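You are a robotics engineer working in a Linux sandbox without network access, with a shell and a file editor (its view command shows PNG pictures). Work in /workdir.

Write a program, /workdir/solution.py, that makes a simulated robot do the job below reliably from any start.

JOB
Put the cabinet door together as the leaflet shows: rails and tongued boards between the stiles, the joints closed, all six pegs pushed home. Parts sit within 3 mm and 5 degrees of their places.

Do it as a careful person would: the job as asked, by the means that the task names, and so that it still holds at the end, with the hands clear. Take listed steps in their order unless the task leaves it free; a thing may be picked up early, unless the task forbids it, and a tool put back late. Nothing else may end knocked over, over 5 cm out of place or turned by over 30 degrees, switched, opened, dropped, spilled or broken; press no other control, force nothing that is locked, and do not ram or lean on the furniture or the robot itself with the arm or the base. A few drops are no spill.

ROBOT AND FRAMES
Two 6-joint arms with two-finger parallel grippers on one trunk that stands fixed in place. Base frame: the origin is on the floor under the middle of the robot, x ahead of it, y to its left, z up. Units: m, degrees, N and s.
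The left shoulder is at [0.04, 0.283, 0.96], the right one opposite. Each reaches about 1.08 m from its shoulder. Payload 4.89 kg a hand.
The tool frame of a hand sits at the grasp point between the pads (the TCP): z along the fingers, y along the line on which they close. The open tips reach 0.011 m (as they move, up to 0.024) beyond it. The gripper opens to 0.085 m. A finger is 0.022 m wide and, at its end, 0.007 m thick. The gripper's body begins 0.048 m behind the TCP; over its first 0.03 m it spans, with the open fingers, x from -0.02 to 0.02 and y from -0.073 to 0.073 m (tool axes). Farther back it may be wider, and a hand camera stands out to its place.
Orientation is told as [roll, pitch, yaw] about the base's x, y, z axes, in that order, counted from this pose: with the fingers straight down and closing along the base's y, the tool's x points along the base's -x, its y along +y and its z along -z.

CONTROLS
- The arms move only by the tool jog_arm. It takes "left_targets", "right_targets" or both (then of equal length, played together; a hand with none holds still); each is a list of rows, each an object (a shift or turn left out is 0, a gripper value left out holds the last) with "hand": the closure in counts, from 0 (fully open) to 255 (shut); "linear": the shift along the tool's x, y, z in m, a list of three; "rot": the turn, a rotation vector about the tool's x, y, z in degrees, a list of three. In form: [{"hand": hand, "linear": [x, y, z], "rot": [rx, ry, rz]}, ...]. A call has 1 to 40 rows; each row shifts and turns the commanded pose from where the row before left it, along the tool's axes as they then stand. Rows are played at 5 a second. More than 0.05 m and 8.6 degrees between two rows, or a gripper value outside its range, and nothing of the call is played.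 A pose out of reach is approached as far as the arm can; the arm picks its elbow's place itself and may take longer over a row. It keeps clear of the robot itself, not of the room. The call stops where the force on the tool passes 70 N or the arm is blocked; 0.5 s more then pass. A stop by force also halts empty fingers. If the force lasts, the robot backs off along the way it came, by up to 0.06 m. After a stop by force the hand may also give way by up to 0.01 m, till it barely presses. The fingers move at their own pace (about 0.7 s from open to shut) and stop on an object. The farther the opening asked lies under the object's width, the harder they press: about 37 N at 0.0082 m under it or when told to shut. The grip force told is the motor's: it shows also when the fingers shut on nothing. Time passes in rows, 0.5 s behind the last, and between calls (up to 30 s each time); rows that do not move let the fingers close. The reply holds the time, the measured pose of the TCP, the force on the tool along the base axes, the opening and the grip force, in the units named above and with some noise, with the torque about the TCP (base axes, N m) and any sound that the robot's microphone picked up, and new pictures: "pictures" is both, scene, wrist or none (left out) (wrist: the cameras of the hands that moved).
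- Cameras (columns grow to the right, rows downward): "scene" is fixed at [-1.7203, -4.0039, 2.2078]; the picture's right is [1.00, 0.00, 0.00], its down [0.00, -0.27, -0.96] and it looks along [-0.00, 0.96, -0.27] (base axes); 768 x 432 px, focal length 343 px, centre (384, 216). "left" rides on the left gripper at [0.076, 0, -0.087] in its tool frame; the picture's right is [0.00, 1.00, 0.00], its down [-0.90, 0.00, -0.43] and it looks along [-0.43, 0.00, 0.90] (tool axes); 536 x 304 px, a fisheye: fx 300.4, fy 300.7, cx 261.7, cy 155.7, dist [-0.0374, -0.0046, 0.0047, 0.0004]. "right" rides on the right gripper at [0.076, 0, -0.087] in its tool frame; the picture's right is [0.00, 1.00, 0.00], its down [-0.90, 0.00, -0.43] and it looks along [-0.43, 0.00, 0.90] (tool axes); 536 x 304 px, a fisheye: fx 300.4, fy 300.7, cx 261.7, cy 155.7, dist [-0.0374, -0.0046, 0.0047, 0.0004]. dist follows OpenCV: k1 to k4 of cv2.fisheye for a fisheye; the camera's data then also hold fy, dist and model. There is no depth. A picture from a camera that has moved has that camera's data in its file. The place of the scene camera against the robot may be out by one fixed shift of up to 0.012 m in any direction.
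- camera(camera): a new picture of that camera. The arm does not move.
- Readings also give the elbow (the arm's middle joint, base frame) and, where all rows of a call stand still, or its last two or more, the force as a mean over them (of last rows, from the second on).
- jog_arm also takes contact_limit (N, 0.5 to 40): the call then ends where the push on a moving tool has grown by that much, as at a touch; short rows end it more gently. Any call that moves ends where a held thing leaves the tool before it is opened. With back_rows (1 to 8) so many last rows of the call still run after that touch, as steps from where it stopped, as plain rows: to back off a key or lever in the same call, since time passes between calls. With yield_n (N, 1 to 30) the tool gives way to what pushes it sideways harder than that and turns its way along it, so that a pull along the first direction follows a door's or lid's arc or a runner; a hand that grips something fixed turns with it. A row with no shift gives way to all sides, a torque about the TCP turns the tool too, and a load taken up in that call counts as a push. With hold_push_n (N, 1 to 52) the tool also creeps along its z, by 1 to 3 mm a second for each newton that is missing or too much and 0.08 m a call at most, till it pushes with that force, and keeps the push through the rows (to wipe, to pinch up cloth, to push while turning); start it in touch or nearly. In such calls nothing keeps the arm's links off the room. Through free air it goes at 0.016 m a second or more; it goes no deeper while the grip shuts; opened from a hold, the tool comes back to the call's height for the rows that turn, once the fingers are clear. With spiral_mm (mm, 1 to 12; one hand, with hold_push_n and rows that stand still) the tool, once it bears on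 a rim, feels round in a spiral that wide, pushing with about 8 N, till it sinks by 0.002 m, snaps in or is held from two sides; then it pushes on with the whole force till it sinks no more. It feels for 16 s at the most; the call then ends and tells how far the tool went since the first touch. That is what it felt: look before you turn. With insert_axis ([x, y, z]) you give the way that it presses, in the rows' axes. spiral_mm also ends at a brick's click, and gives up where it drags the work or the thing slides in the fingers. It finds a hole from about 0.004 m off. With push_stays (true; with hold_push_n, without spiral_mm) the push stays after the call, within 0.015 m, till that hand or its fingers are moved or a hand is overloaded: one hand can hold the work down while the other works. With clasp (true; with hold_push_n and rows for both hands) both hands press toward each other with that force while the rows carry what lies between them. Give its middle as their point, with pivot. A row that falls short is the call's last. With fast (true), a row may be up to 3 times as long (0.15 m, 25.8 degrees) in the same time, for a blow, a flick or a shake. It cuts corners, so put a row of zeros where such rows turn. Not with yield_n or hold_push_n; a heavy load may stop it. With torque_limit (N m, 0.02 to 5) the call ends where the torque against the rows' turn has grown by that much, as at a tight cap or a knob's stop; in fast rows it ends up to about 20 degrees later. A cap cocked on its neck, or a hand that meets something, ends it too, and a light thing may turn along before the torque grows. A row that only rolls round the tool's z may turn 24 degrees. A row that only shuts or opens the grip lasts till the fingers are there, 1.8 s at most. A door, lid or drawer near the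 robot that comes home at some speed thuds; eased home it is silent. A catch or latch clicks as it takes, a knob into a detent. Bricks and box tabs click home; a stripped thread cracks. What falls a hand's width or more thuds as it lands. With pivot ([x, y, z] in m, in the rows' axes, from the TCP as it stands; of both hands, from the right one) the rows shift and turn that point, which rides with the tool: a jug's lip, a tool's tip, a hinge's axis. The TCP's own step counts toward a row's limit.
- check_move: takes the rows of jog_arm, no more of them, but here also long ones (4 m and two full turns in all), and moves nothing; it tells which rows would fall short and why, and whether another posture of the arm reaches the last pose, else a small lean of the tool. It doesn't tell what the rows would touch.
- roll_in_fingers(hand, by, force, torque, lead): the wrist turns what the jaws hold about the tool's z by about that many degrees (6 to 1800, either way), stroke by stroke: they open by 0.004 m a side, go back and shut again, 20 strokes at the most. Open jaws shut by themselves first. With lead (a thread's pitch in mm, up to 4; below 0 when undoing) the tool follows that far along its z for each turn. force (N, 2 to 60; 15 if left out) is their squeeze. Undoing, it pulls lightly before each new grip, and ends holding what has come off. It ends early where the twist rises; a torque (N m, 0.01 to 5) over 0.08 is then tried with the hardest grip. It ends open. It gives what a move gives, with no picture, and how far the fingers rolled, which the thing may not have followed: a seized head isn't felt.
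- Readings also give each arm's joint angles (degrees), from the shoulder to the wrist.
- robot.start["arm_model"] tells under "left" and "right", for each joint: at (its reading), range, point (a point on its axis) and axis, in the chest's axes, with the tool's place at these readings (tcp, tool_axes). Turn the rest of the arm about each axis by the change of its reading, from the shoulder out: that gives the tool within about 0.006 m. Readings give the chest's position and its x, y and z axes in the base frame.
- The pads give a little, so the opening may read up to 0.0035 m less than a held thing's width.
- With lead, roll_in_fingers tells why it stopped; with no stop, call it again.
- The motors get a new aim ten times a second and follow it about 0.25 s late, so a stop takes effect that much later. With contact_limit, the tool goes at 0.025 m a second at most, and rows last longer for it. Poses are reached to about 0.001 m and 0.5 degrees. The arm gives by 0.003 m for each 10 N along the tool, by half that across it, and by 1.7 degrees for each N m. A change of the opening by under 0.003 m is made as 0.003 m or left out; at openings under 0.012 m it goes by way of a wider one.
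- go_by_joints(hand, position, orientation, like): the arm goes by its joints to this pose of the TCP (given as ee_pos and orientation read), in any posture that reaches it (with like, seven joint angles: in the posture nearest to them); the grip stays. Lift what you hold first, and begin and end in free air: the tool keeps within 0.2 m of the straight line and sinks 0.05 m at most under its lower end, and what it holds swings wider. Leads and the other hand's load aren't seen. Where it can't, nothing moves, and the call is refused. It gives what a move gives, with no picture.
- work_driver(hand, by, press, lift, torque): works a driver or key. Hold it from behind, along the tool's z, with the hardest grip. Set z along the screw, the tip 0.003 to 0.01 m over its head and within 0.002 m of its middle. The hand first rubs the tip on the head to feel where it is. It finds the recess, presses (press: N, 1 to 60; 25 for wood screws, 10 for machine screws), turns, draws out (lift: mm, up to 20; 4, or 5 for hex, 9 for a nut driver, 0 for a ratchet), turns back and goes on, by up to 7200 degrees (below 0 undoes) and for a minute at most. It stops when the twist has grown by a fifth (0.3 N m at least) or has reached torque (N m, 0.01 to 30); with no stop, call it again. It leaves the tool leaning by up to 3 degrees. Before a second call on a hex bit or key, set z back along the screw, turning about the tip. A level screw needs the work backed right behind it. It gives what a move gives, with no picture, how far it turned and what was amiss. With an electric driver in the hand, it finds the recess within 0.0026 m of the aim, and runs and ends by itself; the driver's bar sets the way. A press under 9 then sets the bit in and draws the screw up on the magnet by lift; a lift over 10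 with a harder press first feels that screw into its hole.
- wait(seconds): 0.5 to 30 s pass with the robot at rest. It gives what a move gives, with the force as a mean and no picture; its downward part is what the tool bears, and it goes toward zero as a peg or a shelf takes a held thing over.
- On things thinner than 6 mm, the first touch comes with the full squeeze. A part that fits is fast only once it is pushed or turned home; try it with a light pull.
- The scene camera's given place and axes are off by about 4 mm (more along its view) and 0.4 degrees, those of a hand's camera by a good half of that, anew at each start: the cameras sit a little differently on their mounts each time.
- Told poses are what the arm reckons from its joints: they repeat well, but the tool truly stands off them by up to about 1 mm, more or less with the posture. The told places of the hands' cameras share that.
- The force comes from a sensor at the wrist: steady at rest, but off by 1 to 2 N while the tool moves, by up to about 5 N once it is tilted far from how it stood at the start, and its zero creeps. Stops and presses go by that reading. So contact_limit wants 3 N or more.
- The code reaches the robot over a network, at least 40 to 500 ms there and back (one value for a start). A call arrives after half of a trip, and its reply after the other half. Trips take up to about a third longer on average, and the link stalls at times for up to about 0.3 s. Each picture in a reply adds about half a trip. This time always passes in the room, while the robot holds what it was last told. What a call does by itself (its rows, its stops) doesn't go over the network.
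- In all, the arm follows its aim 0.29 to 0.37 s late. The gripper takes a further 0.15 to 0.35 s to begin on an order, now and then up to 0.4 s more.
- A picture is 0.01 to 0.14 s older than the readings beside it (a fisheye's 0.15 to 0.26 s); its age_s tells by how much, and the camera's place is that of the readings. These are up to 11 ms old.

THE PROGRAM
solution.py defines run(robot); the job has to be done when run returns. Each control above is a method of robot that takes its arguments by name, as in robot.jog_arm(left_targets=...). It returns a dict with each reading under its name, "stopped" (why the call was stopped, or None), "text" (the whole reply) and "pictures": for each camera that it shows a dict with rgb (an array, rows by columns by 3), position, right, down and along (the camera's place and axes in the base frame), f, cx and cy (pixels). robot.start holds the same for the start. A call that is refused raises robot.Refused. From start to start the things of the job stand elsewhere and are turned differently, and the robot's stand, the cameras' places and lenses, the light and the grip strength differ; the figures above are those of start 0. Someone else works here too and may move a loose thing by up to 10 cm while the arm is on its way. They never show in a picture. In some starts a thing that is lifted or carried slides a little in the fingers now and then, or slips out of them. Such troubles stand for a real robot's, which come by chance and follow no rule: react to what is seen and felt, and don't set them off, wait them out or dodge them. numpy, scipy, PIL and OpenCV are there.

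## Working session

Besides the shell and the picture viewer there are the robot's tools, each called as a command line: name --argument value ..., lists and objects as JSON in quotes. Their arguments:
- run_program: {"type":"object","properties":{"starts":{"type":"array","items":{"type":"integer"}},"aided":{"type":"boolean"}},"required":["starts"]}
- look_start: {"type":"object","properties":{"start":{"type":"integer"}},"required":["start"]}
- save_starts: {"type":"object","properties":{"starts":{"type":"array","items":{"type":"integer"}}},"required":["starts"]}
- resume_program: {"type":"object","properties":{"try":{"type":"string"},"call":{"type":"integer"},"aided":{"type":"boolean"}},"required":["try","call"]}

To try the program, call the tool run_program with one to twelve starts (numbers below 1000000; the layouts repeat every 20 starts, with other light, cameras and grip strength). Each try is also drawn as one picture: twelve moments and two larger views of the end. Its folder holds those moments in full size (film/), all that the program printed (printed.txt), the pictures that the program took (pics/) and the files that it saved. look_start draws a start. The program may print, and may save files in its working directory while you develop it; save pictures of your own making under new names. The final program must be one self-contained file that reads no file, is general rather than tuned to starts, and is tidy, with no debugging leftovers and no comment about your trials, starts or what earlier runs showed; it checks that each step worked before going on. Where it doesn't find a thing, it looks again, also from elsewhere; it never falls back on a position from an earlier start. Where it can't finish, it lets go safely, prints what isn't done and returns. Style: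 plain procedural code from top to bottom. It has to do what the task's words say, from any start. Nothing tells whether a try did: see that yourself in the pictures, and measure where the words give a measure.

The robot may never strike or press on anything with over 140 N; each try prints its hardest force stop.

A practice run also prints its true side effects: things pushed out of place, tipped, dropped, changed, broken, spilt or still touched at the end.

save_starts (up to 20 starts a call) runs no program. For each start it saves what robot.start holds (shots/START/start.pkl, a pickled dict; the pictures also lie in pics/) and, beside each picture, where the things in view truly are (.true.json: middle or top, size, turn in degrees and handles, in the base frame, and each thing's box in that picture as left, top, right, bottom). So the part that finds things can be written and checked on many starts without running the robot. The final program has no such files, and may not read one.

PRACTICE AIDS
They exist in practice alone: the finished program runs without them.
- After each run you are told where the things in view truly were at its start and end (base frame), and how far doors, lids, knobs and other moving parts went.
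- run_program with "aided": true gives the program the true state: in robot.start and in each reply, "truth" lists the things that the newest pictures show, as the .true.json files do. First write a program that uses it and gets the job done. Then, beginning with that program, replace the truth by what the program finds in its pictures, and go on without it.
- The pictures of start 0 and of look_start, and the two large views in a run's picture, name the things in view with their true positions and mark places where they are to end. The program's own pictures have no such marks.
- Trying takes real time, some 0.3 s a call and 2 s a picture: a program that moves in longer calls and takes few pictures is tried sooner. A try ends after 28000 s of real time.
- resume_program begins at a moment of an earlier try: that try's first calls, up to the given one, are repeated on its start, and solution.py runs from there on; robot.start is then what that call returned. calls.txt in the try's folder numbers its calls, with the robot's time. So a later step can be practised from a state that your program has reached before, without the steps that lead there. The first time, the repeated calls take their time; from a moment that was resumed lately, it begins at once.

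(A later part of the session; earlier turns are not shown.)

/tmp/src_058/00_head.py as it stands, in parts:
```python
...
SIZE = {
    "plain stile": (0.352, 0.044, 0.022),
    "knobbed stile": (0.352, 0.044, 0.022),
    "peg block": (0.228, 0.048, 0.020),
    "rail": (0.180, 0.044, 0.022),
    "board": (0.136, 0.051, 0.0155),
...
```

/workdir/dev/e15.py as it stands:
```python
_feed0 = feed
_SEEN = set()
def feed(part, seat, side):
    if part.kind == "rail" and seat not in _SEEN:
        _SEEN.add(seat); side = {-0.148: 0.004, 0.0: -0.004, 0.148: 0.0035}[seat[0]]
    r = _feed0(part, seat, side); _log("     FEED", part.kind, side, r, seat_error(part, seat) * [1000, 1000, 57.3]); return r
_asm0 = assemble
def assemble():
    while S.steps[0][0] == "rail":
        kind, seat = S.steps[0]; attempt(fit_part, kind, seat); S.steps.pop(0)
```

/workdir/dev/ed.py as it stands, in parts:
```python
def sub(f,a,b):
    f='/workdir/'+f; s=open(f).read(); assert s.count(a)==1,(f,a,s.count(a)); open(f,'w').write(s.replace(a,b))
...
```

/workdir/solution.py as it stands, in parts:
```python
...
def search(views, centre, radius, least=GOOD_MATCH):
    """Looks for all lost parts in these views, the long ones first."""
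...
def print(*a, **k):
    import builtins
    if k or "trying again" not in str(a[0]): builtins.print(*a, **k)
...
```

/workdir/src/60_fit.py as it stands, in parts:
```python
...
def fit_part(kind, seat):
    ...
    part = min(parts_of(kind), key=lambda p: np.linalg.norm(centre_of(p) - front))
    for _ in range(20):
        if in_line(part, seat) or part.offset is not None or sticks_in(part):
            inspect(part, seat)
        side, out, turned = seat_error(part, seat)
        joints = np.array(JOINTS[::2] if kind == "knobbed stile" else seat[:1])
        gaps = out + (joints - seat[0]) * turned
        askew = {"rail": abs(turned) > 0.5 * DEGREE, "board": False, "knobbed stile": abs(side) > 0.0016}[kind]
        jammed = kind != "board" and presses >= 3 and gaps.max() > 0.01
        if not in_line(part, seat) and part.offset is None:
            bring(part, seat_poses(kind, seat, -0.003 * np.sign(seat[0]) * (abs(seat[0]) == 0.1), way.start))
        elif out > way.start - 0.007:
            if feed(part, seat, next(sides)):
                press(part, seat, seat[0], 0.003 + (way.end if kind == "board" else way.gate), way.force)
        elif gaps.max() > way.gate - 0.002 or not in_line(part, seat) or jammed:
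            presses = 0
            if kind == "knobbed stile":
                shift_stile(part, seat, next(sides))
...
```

```bash
cd /workdir && sed -n 47,152p runs/076_start225/log.txt | cut -c1-200
```

```text
     seat_error fit_part rail -0.148 side 0.8 out 40.6 turn -0.14
75 t=193 take_for_sliding>take_positions>travel>follow L 6  [0.8131, 0.0831, 0.8402] [0.0, 0.0, 0.1] F [-0.5, -0.1, 0.0] w 0.0851   
76 t=197 take_for_sliding>take_positions>travel>follow R 16  [0.6022, 0.0679, 0.8376] [-0.1, -27.1, 0.1] F [1.0, -0.6, 0.8] w 0.0703   
77 t=198 take_for_sliding>take_positions>close_in>set_fingers R 1  [0.6022, 0.0679, 0.8377] [-0.2, -27.1, 0.1] F [1.4, -0.6, 0.6] w 0.0703   
78 t=202 feed>take_for_sliding>take_positions>close_in R 15 {'contact_limit': 7} [0.6023, 0.0682, 0.7634] [-0.2, -27.1, 0.1] F [0.7, -0.5, -0.4] w 0.0703   
79 t=204 feed>feed>take_for_sliding>take_positions R 3  [0.61, 0.0683, 0.7636] [-0.2, -27.1, 0.1] F [0.3, -0.4, -0.4] w 0.0703   
80 t=206 grip>hover_over>travel>follow L 4  [0.8133, 0.0832, 0.8403] [0.1, 0.0, 0.1] F [-0.3, -0.2, 0.1] w 0.0851   
81 grip>hover_over>look_here>take_view camera left
     match update rail [0.7724, 0.0834, 179.921] 1.00 0.60 (-0.6 0.4 -0.1)
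     match update rail [0.9742, 0.3795, 6.8668] 1.00 0.38 (-0.8 -0.4 -0.1)
     match update rail [0.8286, 0.243, 176.9181] 1.00 0.62 (-0.4 -0.0 -0.1)
82 t=208 grip>grip>close_in>set_fingers L 1  [0.8122, 0.0834, 0.8402] [0.1, 0.0, 0.1] F [-0.3, -0.6, -0.2] w 0.0591   
83 t=212 take_for_sliding>grip>grip>close_in L 15 {'contact_limit': 7} [0.8129, 0.083, 0.7653] [0.1, 0.0, 0.1] F [-0.1, -0.6, 0.1] w 0.0591   
84 t=214 take_for_sliding>grip>grip>set_fingers L 1  [0.8128, 0.083, 0.7652] [0.1, 0.0, 0.0] F [-0.6, -0.2, 0.4] w 0.044 g33  
85 take_for_sliding>grip>grip>take_view camera left
     match grip rail [0.7729, 0.084, -179.9482] 0.92 0.37 (-0.1 1.0 0.1)
     grip rail left in tool mm [ 0.1 -1.   0. ] deg [-0.1  -0.    0.05]
86 feed>feed>stile_has_moved>take_view camera right
     match stile_has_moved plain stile [0.6502, -0.0644, -90.1496] 0.98 0.23 (0.4 -0.8 -0.1)
87 t=219 fit_part>feed>feed>slide L 13 {'contact_limit': 25} [0.7823, 0.0806, 0.7652] [0.2, -0.8, 0.3] F [0.1, 0.6, 0.1] w 0.044 g33  ["stopped in row 13 (left hand): the force on the tool changed by 
88 t=220 feed>feed>let_go>set_fingers L 1  [0.7828, 0.0791, 0.7641] [0.1, -0.2, 0.1] F [-0.2, 0.0, 0.0] w 0.0512   
89 t=222 fit_part>feed>feed>let_go L 4  [0.784, 0.0803, 0.8391] [0.0, -0.2, 0.1] F [-0.2, -0.7, -0.7] w 0.0512   
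     FEED rail 0.004 True [ 2.6649 10.4638  0.215 ]
90 t=224 press>take_positions>travel>follow L 6  [0.8745, 0.0827, 0.8403] [-0.1, 0.7, -0.2] F [-0.3, -0.5, -0.3] w 0.0132   
91 t=226 attempt>fit_part>press>take_positions R 3  [0.6136, 0.0677, 0.7628] [-0.2, -27.1, 0.1] F [-0.7, -0.6, -0.2] w 0.0697   
92 t=227 fit_part>press>close_in>set_fingers L 1  [0.8746, 0.0827, 0.8403] [-0.1, 0.7, -0.2] F [-0.7, -0.6, -0.1] w 0.0132   
93 t=231 attempt>fit_part>press>close_in L 15 {'contact_limit': 7} [0.8722, 0.0839, 0.7667] [-0.1, 0.2, 0.3] F [0.3, -0.4, 0.3] w 0.0132   
94 t=233 attempt>attempt>fit_part>press L 5  [0.8532, 0.0851, 0.7665] [-0.1, -0.3, 0.5] F [9.5, 0.9, -0.9] w 0.0129  ('oF', [-9.0, -2.4, 0.4], 0.7622) 
95 t=236 attempt>attempt>fit_part>press L 5  [0.8412, 0.0875, 0.7701] [0.0, -2.2, 0.9] F [40.3, 2.3, -0.1] w 0.0129  ('oF', [-40.9, -5.5, 3.7], 0.7611) 
96 t=238 attempt>attempt>fit_part>press L 3  [0.8368, 0.0891, 0.7682] [0.0, -2.9, 1.1] F [52.2, 4.1, -0.3] w 0.0123  ('oF', [-51.0, -6.0, 4.6], 0.7609) 
97 t=240 attempt>attempt>fit_part>press L 12  [0.8612, 0.0842, 0.7667] [0.0, 0.1, 0.0] F [-0.2, -0.6, -0.2] w 0.0132   ['stopped in row 8 (right hand): the held thing left the tool; the commanded pose
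98 t=242 attempt>fit_part>press>resume L 4  [0.8637, 0.084, 0.8421] [0.0, 0.1, 0.0] F [0.0, -0.3, -0.7] w 0.0132   
99 t=244 travel>park>way_to>stand_back R 8  [0.6022, 0.0674, 0.8382] [-0.1, -27.1, 0.1] F [0.4, -0.5, 0.3] w 0.0703   
100 t=248 views_of>travel>park>follow R 15  [0.4794, -0.3701, 1.0005] [-0.1, -0.2, 0.1] F [0.5, -0.3, 0.1] w 0.0851   
101 t=251 inspect>views_of>travel>follow L 7  [0.732, 0.0844, 0.8928] [-0.1, 0.2, 0.0] F [0.4, -0.5, -0.3] w 0.0851   
102 fit_part>inspect>views_of>take_view camera left
     match relocate plain stile [0.6531, -0.0698, -89.9485] 1.00 0.53 (-0.2 0.1 0.1)
     match relocate rail [0.7561, 0.0731, 179.7385] 1.00 0.84 (0.1 0.1 -0.3)
     match update peg block [0.6743, 0.2701, 95.2972] 1.00 0.83 (-0.0 0.3 0.3)
     match update rail [0.8286, 0.2432, 176.8334] 1.00 0.48 (-0.4 0.2 -0.2)
     seat_error fit_part rail -0.148 side 5.1 out 21.1 turn -0.29
103 t=254 press>take_positions>travel>follow L 7  [0.864, 0.078, 0.843] [-0.1, -0.3, 0.0] F [-0.7, -0.4, -0.5] w 0.0132   
104 t=258 press>take_positions>travel>follow R 15  [0.6046, 0.0614, 0.8381] [0.1, -26.7, -0.2] F [0.6, -0.9, -0.6] w 0.0703   
105 t=259 press>take_positions>close_in>set_fingers R 1  [0.6045, 0.0615, 0.8381] [0.1, -26.7, -0.2] F [0.3, -1.1, -0.4] w 0.0703   
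106 t=263 fit_part>press>take_positions>close_in R 16 {'contact_limit': 7} [0.6053, 0.0615, 0.7629] [0.1, -26.7, -0.2] F [-0.3, 0.2, 0.2] w 0.0703   
107 t=265 attempt>fit_part>press>take_positions R 3  [0.614, 0.0618, 0.7629] [0.1, -26.7, -0.2] F [-0.3, -1.3, 0.1] w 0.0703   
108 t=266 fit_part>press>close_in>set_fingers L 1  [0.864, 0.078, 0.843] [-0.1, -0.3, 0.0] F [-0.4, -0.5, -0.4] w 0.0132   
109 t=270 attempt>fit_part>press>close_in L 16 {'contact_limit': 7} [0.8644, 0.078, 0.7675] [-0.1, -0.3, 0.0] F [-0.1, -0.2, 0.2] w 0.0132   
110 t=273 attempt>attempt>fit_part>press L 5  [0.8482, 0.0798, 0.7682] [0.0, -1.0, 0.2] F [20.2, 0.6, -0.9] w 0.0132  ('oF', [-20.8, -1.3, 1.9], 0.762) 
111 t=276 attempt>attempt>fit_part>press L 5  [0.8367, 0.0824, 0.771] [0.1, -2.7, 0.9] F [46.9, 3.1, -0.4] w 0.0132  ('oF', [-46.7, -3.0, 0.4], 0.7597) 
112 t=278 attempt>attempt>fit_part>press L 11  [0.8614, 0.0782, 0.7748] [0.0, 0.1, 0.0] F [-0.4, -0.6, -0.8] w 0.0132   ['stopped in row 9 (right hand): the held thing left the tool; the commanded pos
113 t=280 attempt>fit_part>press>resume L 5  [0.8616, 0.0779, 0.8422] [0.0, 0.1, 0.0] F [0.0, -0.4, -0.3] w 0.0132   
114 t=283 travel>park>way_to>stand_back R 8  [0.6047, 0.0623, 0.8381] [0.3, -27.2, -0.3] F [0.4, -0.7, 0.5] w 0.07   
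115 t=286 views_of>travel>park>follow R 14  [0.4787, -0.3697, 1.0003] [0.0, -0.1, 0.1] F [0.1, 0.0, 0.4] w 0.0848   
116 t=289 inspect>views_of>travel>follow L 7  [0.7348, 0.0784, 0.8923] [-0.1, -0.2, 0.0] F [0.0, -0.5, -0.5] w 0.0851   
117 fit_part>inspect>views_of>take_view camera left
     match relocate plain stile [0.6538, -0.0763, -90.0829] 1.00 0.51 (-0.7 -0.2 -0.1)
     match relocate rail [0.7567, 0.0695, -178.4062] 1.00 0.83 (-0.2 0.5 -0.4)
     match update peg block [0.6743, 0.2702, 95.2836] 1.00 0.80 (-0.2 0.3 0.3)
     match update rail [0.8286, 0.2434, 176.8618] 0.97 0.49 (-0.4 0.3 -0.1)
     seat_error fit_part rail -0.148 side 2.1 out 20.7 turn 1.69
118 t=292 press>take_positions>travel>follow L 7  [0.864, 0.0714, 0.842] [0.0, 0.2, 0.0] F [-0.8, -0.2, 0.1] w 0.0129   
119 t=296 press>take_positions>travel>follow R 15  [0.6069, 0.0556, 0.8377] [-0.1, -26.9, -0.3] F [-0.2, -0.8, 0.1] w 0.07   
120 t=297 press>take_positions>close_in>set_fingers R 1  [0.6069, 0.0556, 0.8377] [-0.1, -26.9, -0.3] F [0.2, -0.8, 0.1] w 0.07   
121 t=301 fit_part>press>take_positions>close_in R 15 {'contact_limit': 7} [0.6063, 0.0557, 0.7637] [-0.1, -26.9, -0.3] F [0.5, -0.6, 0.7] w 0.07   
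122 t=302 attempt>fit_part>press>take_positions R 3  [0.6153, 0.0557, 0.7634] [-0.1, -26.9, -0.2] F [-0.9, -0.6, -0.4] w 0.07   
123 t=304 fit_part>press>close_in>set_fingers L 1  [0.8645, 0.0713, 0.8423] [0.0, 0.2, 0.0] F [-0.4, 0.0, 0.0] w 0.0129   
124 t=308 attempt>fit_part>press>close_in L 15 {'contact_limit': 7} [0.8643, 0.0713, 0.7678] [0.0, 0.2, 0.0] F [-0.7, -0.3, 0.2] w 0.0129   
125 t=310 attempt>attempt>fit_part>press L 5  [0.8487, 0.0736, 0.7682] [0.1, -1.1, 0.4] F [19.5, 0.8, -0.7] w 0.0129  ('oF', [-19.6, -1.1, 0.0], 0.7612) 
126 t=314 attempt>attempt>fit_part>press L 5  [0.8376, 0.0761, 0.7713] [0.1, -3.0, 1.0] F [51.6, 2.4, -0.1] w 0.0123  ('oF', [-53.8, -3.6, 6.1], 0.7621) 
127 t=316 attempt>attempt>fit_part>press L 12  [0.8639, 0.0713, 0.7673] [0.1, 0.1, -0.1] F [-0.9, 0.1, -0.1] w 0.0129   ['stopped in row 9 (right hand): the held thing left the tool; the commanded pos
128 t=318 attempt>fit_part>press>resume L 4  [0.8646, 0.071, 0.8418] [0.1, 0.0, -0.1] F [-0.7, -0.2, -0.7] w 0.0129   
129 t=320 travel>park>way_to>stand_back R 8  [0.605, 0.0557, 0.8373] [-0.2, -27.0, 0.2] F [0.0, -0.2, -0.6] w 0.07   
130 t=324 views_of>travel>park>follow R 14  [0.4795, -0.3701, 0.9998] [0.2, 0.0, 0.1] F [0.1, 0.5, 0.3] w 0.0848   
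131 t=327 inspect>views_of>travel>follow L 7  [0.7354, 0.0715, 0.8928] [0.0, -0.1, -0.1] F [-0.2, -0.1, -0.3] w 0.0851   
132 fit_part>inspect>views_of>take_view camera left
     match relocate plain stile [0.653, -0.0799, -90.6728] 1.00 0.51 (-0.1 -0.0 0.3)
     match relocate rail [0.7571, 0.0666, -177.6882] 1.00 0.83 (0.1 0.6 0.3)
     match update peg block [0.6743, 0.27, 95.2911] 1.00 0.78 (-0.0 0.3 0.3)
     match update rail [0.8287, 0.2431, 176.8077] 1.00 0.51 (-0.3 0.1 -0.2)
     seat_error fit_part rail -0.148 side 0.2 out 20.3 turn 2.99
133 t=330 press>take_positions>travel>follow L 7  [0.8659, 0.0653, 0.8421] [0.1, 0.1, -0.7] F [-0.8, 0.5, 0.0] w 0.0132   
134 t=334 press>take_positions>travel>follow R 15  [0.607, 0.0518, 0.8371] [-0.4, -27.0, -0.8] F [0.1, -0.6, -0.2] w 0.07   
135 t=335 press>take_positions>close_in>set_fingers R 1  [0.607, 0.0519, 0.8372] [-0.4, -27.0, -0.8] F [-0.3, -1.0, 0.0] w 0.07   
136 t=339 fit_part>press>take_positions>close_in R 15 {'contact_limit': 7} [0.6071, 0.0527, 0.7628] [0.2, -27.0, -1.0] F [0.7, -0.4, 0.1] w 0.07   
137 t=340 attempt>fit_part>press>take_positions R 3  [0.6152, 0.0526, 0.7625] [0.2, -27.0, -1.0] F [-0.1, -0.1, -0.5] w 0.07   
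138 t=341 fit_part>press>close_in>set_fingers L 1  [0.8657, 0.0655, 0.8421] [0.1, 0.1, -0.7] F [-0.5, -0.2, -0.5] w 0.0132   
139 t=345 attempt>fit_part>press>close_in L 15 {'contact_limit': 7} [0.8655, 0.0654, 0.7674] [0.1, 0.1, -0.7] F [-0.3, -0.3, 0.0] w 0.0132   
140 t=348 attempt>attempt>fit_part>press L 5  [0.8496, 0.0676, 0.7686] [0.1, -1.1, -0.2] F [20.0, 0.2, -1.0] w 0.0132  ('oF', [-21.5, -1.7, -0.5], 0.7606) 
141 t=351 attempt>attempt>fit_part>press L 5  [0.8378, 0.0708, 0.7707] [0.2, -2.8, 0.3] F [49.7, 2.0, -0.1] w 0.0129  ('oF', [-49.0, -3.2, -0.5], 0.7588) 
142 t=353 attempt>attempt>fit_part>press L 1  [0.8359, 0.071, 0.7688] [0.2, -3.0, 0.4] F [53.1, 3.0, 0.0] w 0.0129  ('oF', [-53.2, -3.4, -0.1], 0.7583) 
143 t=355 attempt>attempt>fit_part>press L 12  [0.8619, 0.0654, 0.7668] [0.1, 0.1, -0.7] F [-0.5, -0.1, -0.5] w 0.0132   ['stopped in row 9 (right hand): the held thing left the tool; the commanded po
144 t=357 attempt>fit_part>press>resume L 4  [0.8627, 0.0652, 0.8421] [0.1, 0.1, -0.7] F [-0.5, -0.2, -0.5] w 0.0132   
145 t=360 travel>park>way_to>stand_back R 8  [0.6066, 0.0524, 0.8377] [0.0, -26.9, -0.7] F [0.7, -0.4, -0.2] w 0.07   
146 t=364 views_of>travel>park>follow R 14  [0.4797, -0.3706, 1.0001] [-0.1, -0.1, 0.1] F [0.6, 0.3, -0.2] w 0.0848   
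147 t=366 inspect>views_of>travel>follow L 7  [0.7365, 0.0674, 0.893] [0.0, -0.1, -0.3] F [-0.1, 0.0, -0.4] w 0.0851   
148 fit_part>inspect>views_of>take_view camera left
     match relocate plain stile [0.6534, -0.0852, -90.6117] 1.00 0.51 (-0.8 -0.6 0.4)
     match relocate rail [0.7569, 0.0637, -176.1913] 1.00 0.82 (-0.1 0.7 -0.2)
     match update peg block [0.6742, 0.2702, 95.275] 1.00 0.77 (-0.2 0.2 0.3)
     match update rail [0.8287, 0.2432, 176.8119] 0.84 0.51 (-0.3 0.2 -0.2)
     seat_error fit_part rail -0.148 side -2.0 out 19.9 turn 4.42
149 t=369 take_for_sliding>take_positions>travel>follow L 6  [0.7968, 0.0665, 0.8398] [0.1, 0.1, 3.8] F [-0.7, -0.3, -0.5] w 0.0851   
150 t=372 take_for_sliding>take_positions>travel>follow R 15  [0.6492, 0.0472, 0.8708] [0.1, -26.6, -0.9] F [0.7, -1.2, 0.3] w 0.0 g26  
151 t=374 take_for_sliding>take_positions>close_in>set_fingers R 1  [0.6493, 0.0471, 0.8708] [0.1, -26.7, -0.9] F [0.7, -0.9, 0.6] w 0.0 g27  
152 t=378 draw_back>take_for_sliding>take_positions>close_in R 16 {'contact_limit': 7} [0.6486, 0.0465, 0.7953] [0.1, -27.1, -0.9] F [-0.1, -0.8, -0.3] w 0.0 g26  
```

```bash
cd /workdir && ls runs | tr '\n' ' ' | cut -c1-3000; echo; for f in runs/*/log.txt; do grep -H 'seat_error fit_part rail' $f | awk '{o=$9; if (o>3 && o<33) print $1, $5, $7, $9, $11}'; done | tail -80
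```

```text
002_start1 003_start0 004_start0 005_start10 006_start10 007_start10 008_start0 008_start18 008_start5 008_start8 009_start18 010_start0 010_start18 011_start1 011_start18 011_start5 011_start7 011_start8 012_start1 013_start0 013_start1 014_start1 015_start1 016_start1 017_start1 018_start1 019_start1 020_start1 020_start18 020_start5 021_start1 021_start18 021_start5 022_start1 023_start1 024_start1 025_start1 026_start1 027_start1 028_start1 029_start1 030_start100 030_start102 030_start103 030_start104 030_start105 030_start106 030_start107 030_start108 030_start109 030_start110 030_start111 030_start118 031_start1 032_start1 033_start100 033_start102 033_start104 033_start107 033_start112 033_start113 033_start114 033_start115 033_start116 033_start117 033_start118 033_start119 034_start117 035_start113 035_start114 035_start117 035_start121 035_start123 035_start125 035_start126 035_start128 036_start128 037_start1 038_start1 039_start128 040_start128 041_start128 042_start103 042_start117 042_start128 043_start103 043_start117 043_start128 044_start100 044_start102 044_start104 044_start107 044_start109 044_start111 045_start102 045_start105 045_start108 045_start116 046_start102 046_start105 046_start110 046_start111 046_start116 046_start119 047_start200 047_start201 047_start202 047_start203 047_start204 047_start205 047_start206 047_start207 047_start208 047_start209 048_start202 049_start202 050_start202 051_start202 052_start209 053_start209 054_start209 055_start209 056_start209 057_start210 057_start211 057_start212 057_start213 057_start214 057_start215 057_start216 057_start217 057_start218 057_start219 058_start215 059_start220 059_start221 059_start222 059_start223 059_start224 059_start225 059_start226 059_start227 059_start235 059_start238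 060_start238 061_start220 062_start223 063_start224 064_start225 065_start226 066_start235 067_start225 068_start225 069_start225 070_start225 071_start225 072_start228 072_start229 072_start230 072_start231 072_start232 072_start233 072_start234 072_start236 072_start237 072_start239 073_start239 074_start239 075_start239 076_start225 

runs/021_start1/log.txt: -0.148 1.6 19.6 -0.67
runs/021_start1/log.txt: -0.148 1.5 4.7 -1.11
runs/044_start102/log.txt: -0.148 63.1 20.8 0.07
runs/044_start111/log.txt: -0.148 53.9 20.6 -0.01
runs/044_start111/log.txt: -0.148 49.0 28.8 1.62
runs/044_start111/log.txt: -0.148 57.1 21.4 -2.41
runs/076_start225/log.txt: -0.148 5.1 21.1 -0.29
runs/076_start225/log.txt: -0.148 2.1 20.7 1.69
runs/076_start225/log.txt: -0.148 0.2 20.3 2.99
runs/076_start225/log.txt: -0.148 -2.0 19.9 4.42
runs/076_start225/log.txt: 0.0 -2.8 20.7 -1.18
runs/076_start225/log.txt: 0.0 -0.3 20.4 -2.80
runs/076_start225/log.txt: 0.0 0.8 20.1 -3.53
runs/076_start225/log.txt: 0.0 2.6 19.8 -4.72
runs/076_start225/log.txt: 0.148 6.1 29.9 0.44
```

```bash
cd /workdir && sed -n 1,247p src/00_head.py
```

```text
"""Assembles the cabinet door: stile, three rails, four boards, knobbed stile, six pegs.

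The hand cameras find the parts by fitting their known outlines to the pictures. The door
is built flat at the bench's near edge: one hand backs it up while the other presses.

A part's pose is (x, y, yaw) on the bench, followed by (lift, pitch, roll) if it has fallen on
to other parts. Its own x runs along its length, and the groove of a stile faces its own +y.
A pose of a tool is a 4 x 4 frame. Units: m, radians and N.
"""
import contextlib
import functools
import itertools
from dataclasses import dataclass, replace
from types import SimpleNamespace

import cv2
import numpy as np
from scipy.ndimage import gaussian_filter1d, map_coordinates
from scipy.spatial.transform import Rotation

UP = np.array([0.0, 0.0, 1.0])
DEGREE = np.pi / 180
HANDS = ("left", "right")
SIDE = {"left": 1, "right": -1}
OTHER = {"left": "right", "right": "left"}

# Length, width and height of the parts, and their details.
SIZE = {
    "plain stile": (0.352, 0.044, 0.022),
    "knobbed stile": (0.352, 0.044, 0.022),
    "peg block": (0.228, 0.048, 0.020),
    "rail": (0.180, 0.044, 0.022),
    "board": (0.136, 0.051, 0.0155),
    "peg": (0.036, 0.010, 0.010),
    "lying peg": (0.036, 0.010, 0.010),
    "crosswise peg": (0.010, 0.036, 0.010),
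}
COUNT = {"plain stile": 1, "knobbed stile": 1, "peg block": 1, "rail": 3, "board": 4}
JOINTS = (-0.148, 0.0, 0.148)
HOLE_Y, HOLE_RADIUS = 0.006, 0.0053
KNOB = (0.074, -0.003, 0.045)
SHOULDER, TENON_HOLE, TENON_WIDTH, TENON_TOP, TENON_TIP = 0.060, 0.076, 0.030, 0.0155, 0.0135
SLOTS = (-0.095, -0.057, -0.019, 0.019, 0.057, 0.095)
PEG_LENGTH, PEG_WIDTH, PEG_TOP_IN_BLOCK = *SIZE["peg"][:2], 0.046

# What the program knows at the moment; filled in by run().
S = SimpleNamespace()


class Trouble(Exception):
    """A step did not work out."""


@dataclass(eq=False)
class Part:
    """A loose part, or the plain stile with all that has been joined to it.

    A fallen part may lie on top of others. offset is the pose in the door's frame of a part
    that has entered the door but is not yet home.
    """
    kind: str
    pose: np.ndarray
    boxes: list
    points: np.ndarray
    normals: np.ndarray
    lost: bool = False
    fallen: bool = False
    offset: np.ndarray = None


# ---------------------------------------------------------------- geometry

def wrap(angle, period=2 * np.pi):
    return (angle + period / 2) % period - period / 2


def unit(vectors):
    return vectors / np.linalg.norm(vectors, axis=-1, keepdims=True)


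def heading(angle):
    return np.stack([np.cos(angle), np.sin(angle), 0 * angle], -1)


def bearing(vector):
    return np.arctan2(vector[..., 1], vector[..., 0])


def turn(angle):
    c, s = np.cos(angle), np.sin(angle)
    return np.array([[c, -s, 0], [s, c, 0], [0, 0, 1.0]])


def placement(pose):
    """The origin and the axes of a part in this pose."""
    if len(pose) == 3:
        return np.array([pose[0], pose[1], S.bench]), turn(pose[2])
    x, y, yaw, lift, pitch, roll = pose
    return np.array([x, y, S.bench + lift]), Rotation.from_euler("xyz", [roll, pitch, yaw]).as_matrix()


def to_world(pose, points):
    """Points of a part in the base frame."""
    origin, axes = placement(pose)
    return np.asarray(points, float) @ axes.T + origin


def to_local(pose, points):
    origin, axes = placement(pose)
    return (np.asarray(points, float) - origin) @ axes


def compose(pose, offset):
    x, y, _ = to_world(pose, [offset[0], offset[1], 0])
    return np.array([x, y, pose[2] + offset[2]])


def relative(pose, other):
    x, y, _ = to_local(pose[:3], [other[0], other[1], 0])
    return np.array([x, y, wrap(other[2] - pose[2])])


def centre_of(part):
    return to_world(part.pose[:3], [0, 0, 0])


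def top_of(part):
    return to_world(part.pose[:3], [0, 0, SIZE[part.kind][2]])


def propped(part):
    return len(part.pose) > 3


def box_corners(box):
    return np.array(list(itertools.product(*zip(*box))))


def box_points(box, spacing):
    ticks = [np.linspace(low, high, int(np.ceil((high - low) / spacing)) + 1) for low, high in zip(*box)]
    return np.stack(np.meshgrid(*ticks), -1).reshape(-1, 3)


def grown(box, along, across):
    return tuple(np.add(corner, [sign * along, sign * across, 0]) for corner, sign in zip(box, (-1, 1)))


def corners_of(part):
    return to_world(part.pose, np.concatenate([box_corners(box) for box in part.boxes]))


def covered(parts, points):
    """Which points lie, seen from above, on one of these parts."""
    inside = np.zeros(np.shape(points)[:-1], bool)
    for part in parts:
        local = to_local(part.pose, points)[..., :2]
        for low, high in part.boxes:
            inside |= ((local > low[:2]) & (local < high[:2])).all(-1)
    return inside


# ---------------------------------------------------------------- parts

def post(x, y, radius, height):
    return (x - radius, y - radius, 0), (x + radius, y + radius, height)


def boxes_of(kind):
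    """The solid of a part as boxes (low corner, high corner) in its own frame."""
    length, width, height = SIZE[kind]
    if kind in ("rail", "board"):
        end = TENON_WIDTH if kind == "rail" else width
        return [((-SHOULDER, -width / 2, 0), (SHOULDER, width / 2, height)),
                ((-length / 2, -end / 2, 0), (length / 2, end / 2, TENON_TIP))]
    boxes = [((-length / 2, -width / 2, 0), (length / 2, width / 2, height))]
    if kind == "knobbed stile":
        boxes.append(post(KNOB[0], KNOB[1], 0.014, 0.048))
    if kind == "peg block":
        boxes += [post(x, 0, 0.006, PEG_TOP_IN_BLOCK) for x in SLOTS]
    return boxes


def holes_of(kind):
    if kind.endswith("stile"):
        return np.array([(x, HOLE_Y, SIZE[kind][2]) for x in JOINTS])
    if kind == "rail":
        return np.array([(x, 0, TENON_TOP) for x in (-TENON_HOLE, TENON_HOLE)])
    return np.zeros((0, 3))


def outline_of(kind):
    """Points on the top edges of a part, and at each the direction from light to dark."""
    length, width, height = SIZE[kind]
    x, y, t = length / 2, width / 2, TENON_WIDTH / 2
    if kind == "rail":
        lines = [((SHOULDER, y), (-SHOULDER, y), height), ((x, -t), (x, t), TENON_TIP),
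                 ((x, t), (SHOULDER, t), TENON_TOP), ((SHOULDER, -t), (x, -t), TENON_TOP),
                 ((SHOULDER, t), (SHOULDER, y), height), ((SHOULDER, -y), (SHOULDER, -t), height)]
    elif kind == "board":
        lines = [((SHOULDER, y), (-SHOULDER, y), height), ((x, -y), (x, y), TENON_TIP)]
    else:
        lines = [((x, y), (-x, y), height), ((x, -y), (x, y), height)]
    points, normals = [], []
    for (a, b, z), sign in itertools.product(lines, (1, -1)):
        a, b = sign * np.array(a), sign * np.array(b)
        span = np.linalg.norm(b - a)
        along = (b - a) / span
        for s in np.linspace(0.0025, span - 0.0025, max(2, int(span / (0.004 if span > 0.06 else 0.002)))):
            points.append([*(a + along * s), z])
            normals.append([along[1], -along[0], 0])
    for hole, angle in itertools.product(holes_of(kind), np.arange(16) * np.pi / 8):
        points.append(hole + HOLE_RADIUS * heading(angle))
        normals.append(-heading(angle))
    return np.array(points), np.array(normals)


def new_part(kind, pose):
    return Part(kind, np.array(pose, float), boxes_of(kind), *outline_of(kind))


def parts_of(kind):
    return [part for part in S.parts if part.kind == kind]


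def parts_but(*others):
    return [part for part in S.parts if part not in others]


def known_parts(without=None):
    return [part for part in S.parts if not part.lost and part is not without]


def move_along():
    """A part that has entered the door goes where the door goes."""
    for part in S.parts:
        if part.offset is not None:
            part.pose, part.lost = compose(S.door.pose, part.offset), S.door.lost


def exposed(part, others):
    """Which points of a part's outline lie neither on nor right beside the others. A hole in its top always shows."""
    points = to_world(part.pose, part.points)
    dark = to_world(part.pose, part.points + 0.0045 * part.normals)
    holes = covered([part], dark) & (part.points[:, 2] > TENON_TOP + 0.001)
    return holes | ~(covered(others, points) | covered(others, dark))
```

```bash
cd /workdir && cat dev/ed.py && cat dev/build.py && python3 - <<'E'
import sys; sys.path.insert(0,'dev')
from ed import *
sub('src/60_fit.py','''        jammed = kind != "board" and presses >= 3 and gaps.max() > 0.01
''','''        missed = kind == "rail" and out > 0.017 and abs(side + turned * SIZE[kind][0] / 2) > 0.002
        jammed = missed or (kind != "board" and presses >= 3 and gaps.max() > 0.01)
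''')
E
ls -la /tmp/*.bin dev/*.bin 2>/dev/null; history | tail -3; head -5 runs/076_start225/calls.txt; ls runs/076_start225 runs/067_start225
```

```text
def sub(f,a,b):
    f='/workdir/'+f; s=open(f).read(); assert s.count(a)==1,(f,a,s.count(a)); open(f,'w').write(s.replace(a,b))
def swap(f,name,new):
    """replace top-level def name by new text"""
    import re
    f='/workdir/'+f; s=open(f).read()
    m=re.search(r'^(@[^\n]*\n)?def '+name+r'\(.*?(?=^\S|\Z)',s,re.S|re.M) if False else None
    lines=s.split('\n'); i=next(k for k,l in enumerate(lines) if l.startswith('def '+name+'(')); j=i+1
    while j<len(lines) and (lines[j]=='' or lines[j][0] in ' )'): j+=1
    lines[i:j]=(new.strip('\n').split('\n')+['','']) if new.strip() else []
    if j>=len(s.split('\n')) and new.strip(): lines.append('')
    open(f,'w').write('\n'.join(lines))
import sys,glob,base64,re
# build.py final | dev [experiment.py] [state.bin]
src=''.join(open(f).read() for f in sorted(glob.glob('/workdir/src/*.py')))
if sys.argv[1]!='final':
    src+=open('/workdir/dev/wrap.py').read()
    for a in sys.argv[2:]:
        if a.endswith('.py'): src+='\n'+open(a).read()
        else: src+=f"\n_BLOB={base64.b64encode(open(a,'rb').read())!r}\n_AT={int(re.search(r'state_([0-9]+)',a).group(1))}\n"
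compile(src,'solution.py','exec')
open('/workdir/solution.py','w').write(src)
print(len(src.splitlines()),'lines')
-rw-r--r-- 1 agent agent 26962 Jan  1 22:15 /tmp/state_0719_x.bin
1 2.1 s jog_arm
2 5.3 s jog_arm
3 5.5 s camera
4 8.2 s jog_arm
5 8.5 s camera
runs/067_start225:
calls.txt
film
film.png
log.txt
pics
printed.txt
solution.py
state_0035_lay_stile_.bin
state_0047_fit_part_rail.bin
state_0103_fit_part_rail.bin
state_0146_fit_part_rail.bin
state_0221_fit_part_board.bin
state_0262_fit_part_board.bin
state_0305_square_rails_.bin
state_0307_fit_part_board.bin
state_0349_fit_part_board.bin
state_0393_square_rails_.bin
state_0395_fit_part_knobbed.bin
state_0442_set_peg_-0.148.bin
state_0469_set_peg_0.0.bin
state_0497_set_peg_0.148.bin
state_0523_set_peg_-0.148.bin
state_0550_set_peg_0.0.bin
state_0577_set_peg_0.148.bin

runs/076_start225:
calls.txt
film
film.png
log.txt
pics
printed.txt
solution.py
state_0195_fit_part_rail.bin
state_0323_fit_part_rail.bin
```

```bash
cd /workdir && python3 dev/build.py dev dev/e15.py runs/067_start225/state_0047_fit_part_rail.bin
```

```text
2274 lines
```

resume_program --try "067_start225" --call 47

```text
start 225: the program ran to its end; ended at 701 s after 256 calls; force stops 0; side effects: none; picture: runs/077_start225/film.png
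truly, at the start (base frame, m): plain door stile middle [0.919, -0.062, 0.751], turned -94.0 degrees; knobbed door stile middle [0.782, -0.102, 0.764], turned 99.0 degrees; door rail middle [0.848, 0.163, 0.751], turned -94.0 degrees; door rail middle [0.829, 0.243, 0.751], turned -93.0 degrees; door rail middle [0.975, 0.38, 0.751], turned -83.0 degrees; tongued board middle [0.724, -0.332, 0.749], turned -81.0 degrees; tongued board middle [0.735, -0.457, 0.749], turned -77.0 degrees; tongued board middle [1.018, -0.308, 0.749], turned -107.0 degrees; tongued board middle [0.971, -0.446, 0.749], turned -91.0 degrees; door peg middle [0.666, 0.364, 0.768], turned -85.0 degrees; door peg middle [0.669, 0.326, 0.768], turned -85.0 degrees; door peg middle [0.673, 0.288, 0.768], turned -85.0 degrees; door peg middle [0.676, 0.251, 0.768], turned -85.0 degrees; door peg middle [0.68, 0.213, 0.768], turned -85.0 degrees; door peg middle [0.683, 0.175, 0.768], turned -85.0 degrees; peg block middle [0.674, 0.27, 0.75], turned -85.0 degrees
truly, at the end (base frame, m): plain door stile middle [0.659, -0.067, 0.751], turned 89.0 degrees; knobbed door stile middle [0.9, -0.53, 0.764], turned -180.0 degrees; door rail middle [0.743, 0.079, 0.751], turned -91.0 degrees; door rail middle [0.741, -0.068, 0.751], turned -91.0 degrees; door rail middle [0.739, -0.216, 0.751], turned -91.0 degrees; tongued board middle [0.724, -0.332, 0.749], turned -81.0 degrees; tongued board middle [0.735, -0.457, 0.749], turned -77.0 degrees; tongued board middle [1.018, -0.308, 0.749], turned -107.0 degrees; tongued board middle [0.971, -0.446, 0.749], turned -91.0 degrees; door peg middle [0.666, 0.364, 0.768], turned -85.0 degrees; door peg middle [0.669, 0.326, 0.768], turned -85.0 degrees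; door peg middle [0.673, 0.288, 0.768], turned -85.0 degrees; door peg middle [0.676, 0.251, 0.768], turned -85.0 degrees; door peg middle [0.68, 0.213, 0.768], turned -85.0 degrees; door peg middle [0.683, 0.175, 0.768], turned -85.0 degrees; peg block middle [0.674, 0.27, 0.75], turned -85.0 degrees
The door is together, and all six pegs are home.
calls 303 real 478
```

```bash
cd /workdir && grep -nE 'FEED|seat_error|TROUBLE' runs/077_start225/log.txt | cut -c1-200; grep -n missed src/60_fit.py; cat src/90_run.py
```

```text
1:     seat_error fit_part rail -0.148 side -79.1 out 115.1 turn -4.21
47:     seat_error fit_part rail -0.148 side 0.9 out 40.3 turn -0.10
69:     FEED rail 0.004 True [ 3.3317 10.7778  0.3682]
87:     seat_error fit_part rail -0.148 side 4.6 out 21.1 turn 0.13
113:     seat_error fit_part rail -0.148 side 0.8 out 38.8 turn 0.21
135:     FEED rail 0 True [-1.4481  4.2406 -0.1335]
154:     seat_error fit_part rail -0.148 side 0.4 out 0.2 turn -0.14
156:     seat_error fit_part rail 0.0 side -315.1 out 92.1 turn -3.16
180:     seat_error fit_part rail 0.0 side -0.1 out 41.0 turn 0.18
198:     FEED rail -0.004 False [-3.2284 12.3674  0.0047]
207:     seat_error fit_part rail 0.0 side -2.8 out 20.6 turn -0.88
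232:     seat_error fit_part rail 0.0 side -1.1 out 38.8 turn 0.34
250:     FEED rail 0 True [ 0.6145  5.4266 -0.1839]
269:     seat_error fit_part rail 0.0 side 0.1 out -0.5 turn -0.05
271:     seat_error fit_part rail 0.148 side -601.0 out 234.4 turn 7.10
300:     seat_error fit_part rail 0.148 side 1.9 out 40.2 turn -0.13
313:  !! TROUBLE take_for_sliding>grip>grip>close_in the fingers landed on something
333:     seat_error fit_part rail 0.148 side 39.9 out 81.2 turn 0.96
361:     seat_error fit_part rail 0.148 side -0.5 out 40.8 turn 0.06
380:     FEED rail 0 True [0.6202 4.0773 0.1204]
399:     seat_error fit_part rail 0.148 side -0.3 out -0.3 turn 0.09
379:        missed = kind == "rail" and out > 0.017 and abs(side + turned * SIZE[kind][0] / 2) > 0.002
380:        jammed = missed or (kind != "board" and presses >= 3 and gaps.max() > 0.01)
# ---------------------------------------------------------------- the job

def set_peg(hole):
    """Puts a peg into a hole and pushes it home."""
    if S.peg_shift is None:
        if not any(S.held.values()):
            (fetch_peg if S.peg else draw_peg)(hole)
        start_peg(max(HANDS, key=holds), hole)
    depth = press_peg(hole, 50)
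    if not -0.0008 < depth - HOLE_DEPTH < 0.0025:
        relocate_door(views_of(hole_top(hole, PEG_LENGTH), 0.24))
        depth = press_peg(hole, 60)
    if depth < HOLE_DEPTH - 0.0025:
        raise Trouble("the peg is not home")
    S.peg_shift = None
    del S.door.boxes[-1]
    if depth > HOLE_DEPTH + 0.0025:
        S.peg = new_part("peg", compose(S.door.pose, (*hole, 0)))
        raise Trouble("the peg has come out of its hole")
    S.door.boxes.append(post(*hole, 0.006, STILE_TOP + PEG_LENGTH - depth))


def begin(robot):
    S.robot, S.reading = robot, robot.start
    S.bench, S.mount = 0.74, {hand: np.zeros(6) for hand in HANDS}
    S.aim, S.doubt, S.held, S.backing = {}, {}, {hand: None for hand in HANDS}, None
    for hand in HANDS:
        reset_aim(hand)
    S.ahead = bearing(S.aim["left"][:3, 3] + S.aim["right"][:3, 3])
    S.hub, S.middle = (depth * heading(S.ahead) + S.bench * UP for depth in (0.6, 0.82))
    S.obstacles, S.wall = np.zeros(MAP_SHAPE, np.uint8), np.inf
    S.parts = [new_part(kind, (0, 0, 0)) for kind in COUNT for _ in range(COUNT[kind])]
    for part in S.parts:
        part.lost = True
    S.door = parts_of("plain stile")[0]
    S.steps = [(kind, seat) for kind in SEATS for seat in SEATS[kind]]
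    S.slots, S.holes, S.peg, S.peg_shift = list(SLOTS), list(PEG_HOLES), None, None


def free_hands(keep=()):
    """Notes what has slipped, sets down what is still held unless it is of a kind to keep, and takes the hands off the door."""
    for hand, held in S.held.items():
        if held and not (holds(hand) and held.part.kind in keep):
            held.part.pose, held.part.lost, held.part.fallen = pose_in_hand(hand), True, True
            if holds(hand):
                height = transform(S.aim[hand], held.points)[:, 2].min() - S.bench
                go(hand, shifted(S.aim[hand], -height * UP), 0.004, contact_limit=7)
                let_go(hand, opening(hand) + 0.01)
            S.held[hand] = None
        stand_back(hand)


def attempt(step, *details):
    """Does a step. After trouble it frees the hands, looks the place over, finds what is missing and tries again."""
    scene = None
    for tries_left in range(11, -1, -1):
        try:
            if scene is not None:
                free_hands(keep=["peg"])
                for part in S.parts:
                    if part.fallen:
                        lay_flat(part)
                update(views_of(scene, 0.3), S.parts)
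            find_lost()
            return step(*details)
        except Trouble as trouble:
            if not tries_left:
                raise
            print(f"{trouble}; trying again")
            scene = S.scene


def assemble():
    try:
        survey()
    except Trouble as trouble:
        print(f"{trouble}; looking again")
        survey()
    choose_site()
    attempt(lay_stile)
    while S.steps:
        kind, seat = S.steps[0]
        attempt(fit_part, kind, seat)
        S.steps.pop(0)
        if kind == "board" and abs(seat[0]) < 0.07:
            attempt(square_rails)
    while S.holes:
        attempt(set_peg, S.holes[0])
        S.holes.pop(0)


def run(robot):
    begin(robot)
    try:
        assemble()
        print("The door is together, and all six pegs are home.")
    except (Trouble, robot.Refused) as trouble:
        kinds = [kind for kind, _ in S.steps] + ["peg"] * len(S.holes)
        print(f"Stopped: {trouble}. Not fitted:", ", ".join(f"{kinds.count(kind)} x {kind}" for kind in dict.fromkeys(kinds)))
        free_hands()
    for hand in HANDS:
        with contextlib.suppress(Trouble):
            park(hand)
```

```bash
cd /workdir && rm -rf /tmp/src_078 && cp -r src /tmp/src_078 && python3 dev/build.py final && cp solution.py /tmp/final_078.py && python3 - <<'E'
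import ast,collections,re
s=open('/workdir/solution.py').read(); t=ast.parse(s)
defs=[n.name for n in t.body if isinstance(n,(ast.FunctionDef,ast.ClassDef))]
for n in t.body:
    if isinstance(n,ast.Assign):
        for x in ast.walk(n):
            if isinstance(x,ast.Name) and isinstance(x.ctx,ast.Store) and x.id.isupper(): defs.append(x.id)
print('dups',[k for k,v in collections.Counter(defs).items() if v>1])
print('unused',[d for d in defs if len(re.findall(r'\b'+d+r'\b',s))<2])
print('maxlen',max(map(len,s.splitlines())))
print([l for l in s.splitlines() if re.search(r'open\(|pickle|truth|_log|imwrite',l)])
E
python3 -m pyflakes solution.py 2>&1 | head
```

```text
2095 lines
dups []
unused []
maxlen 138
[]
python3.13: No module named pyflakes
```

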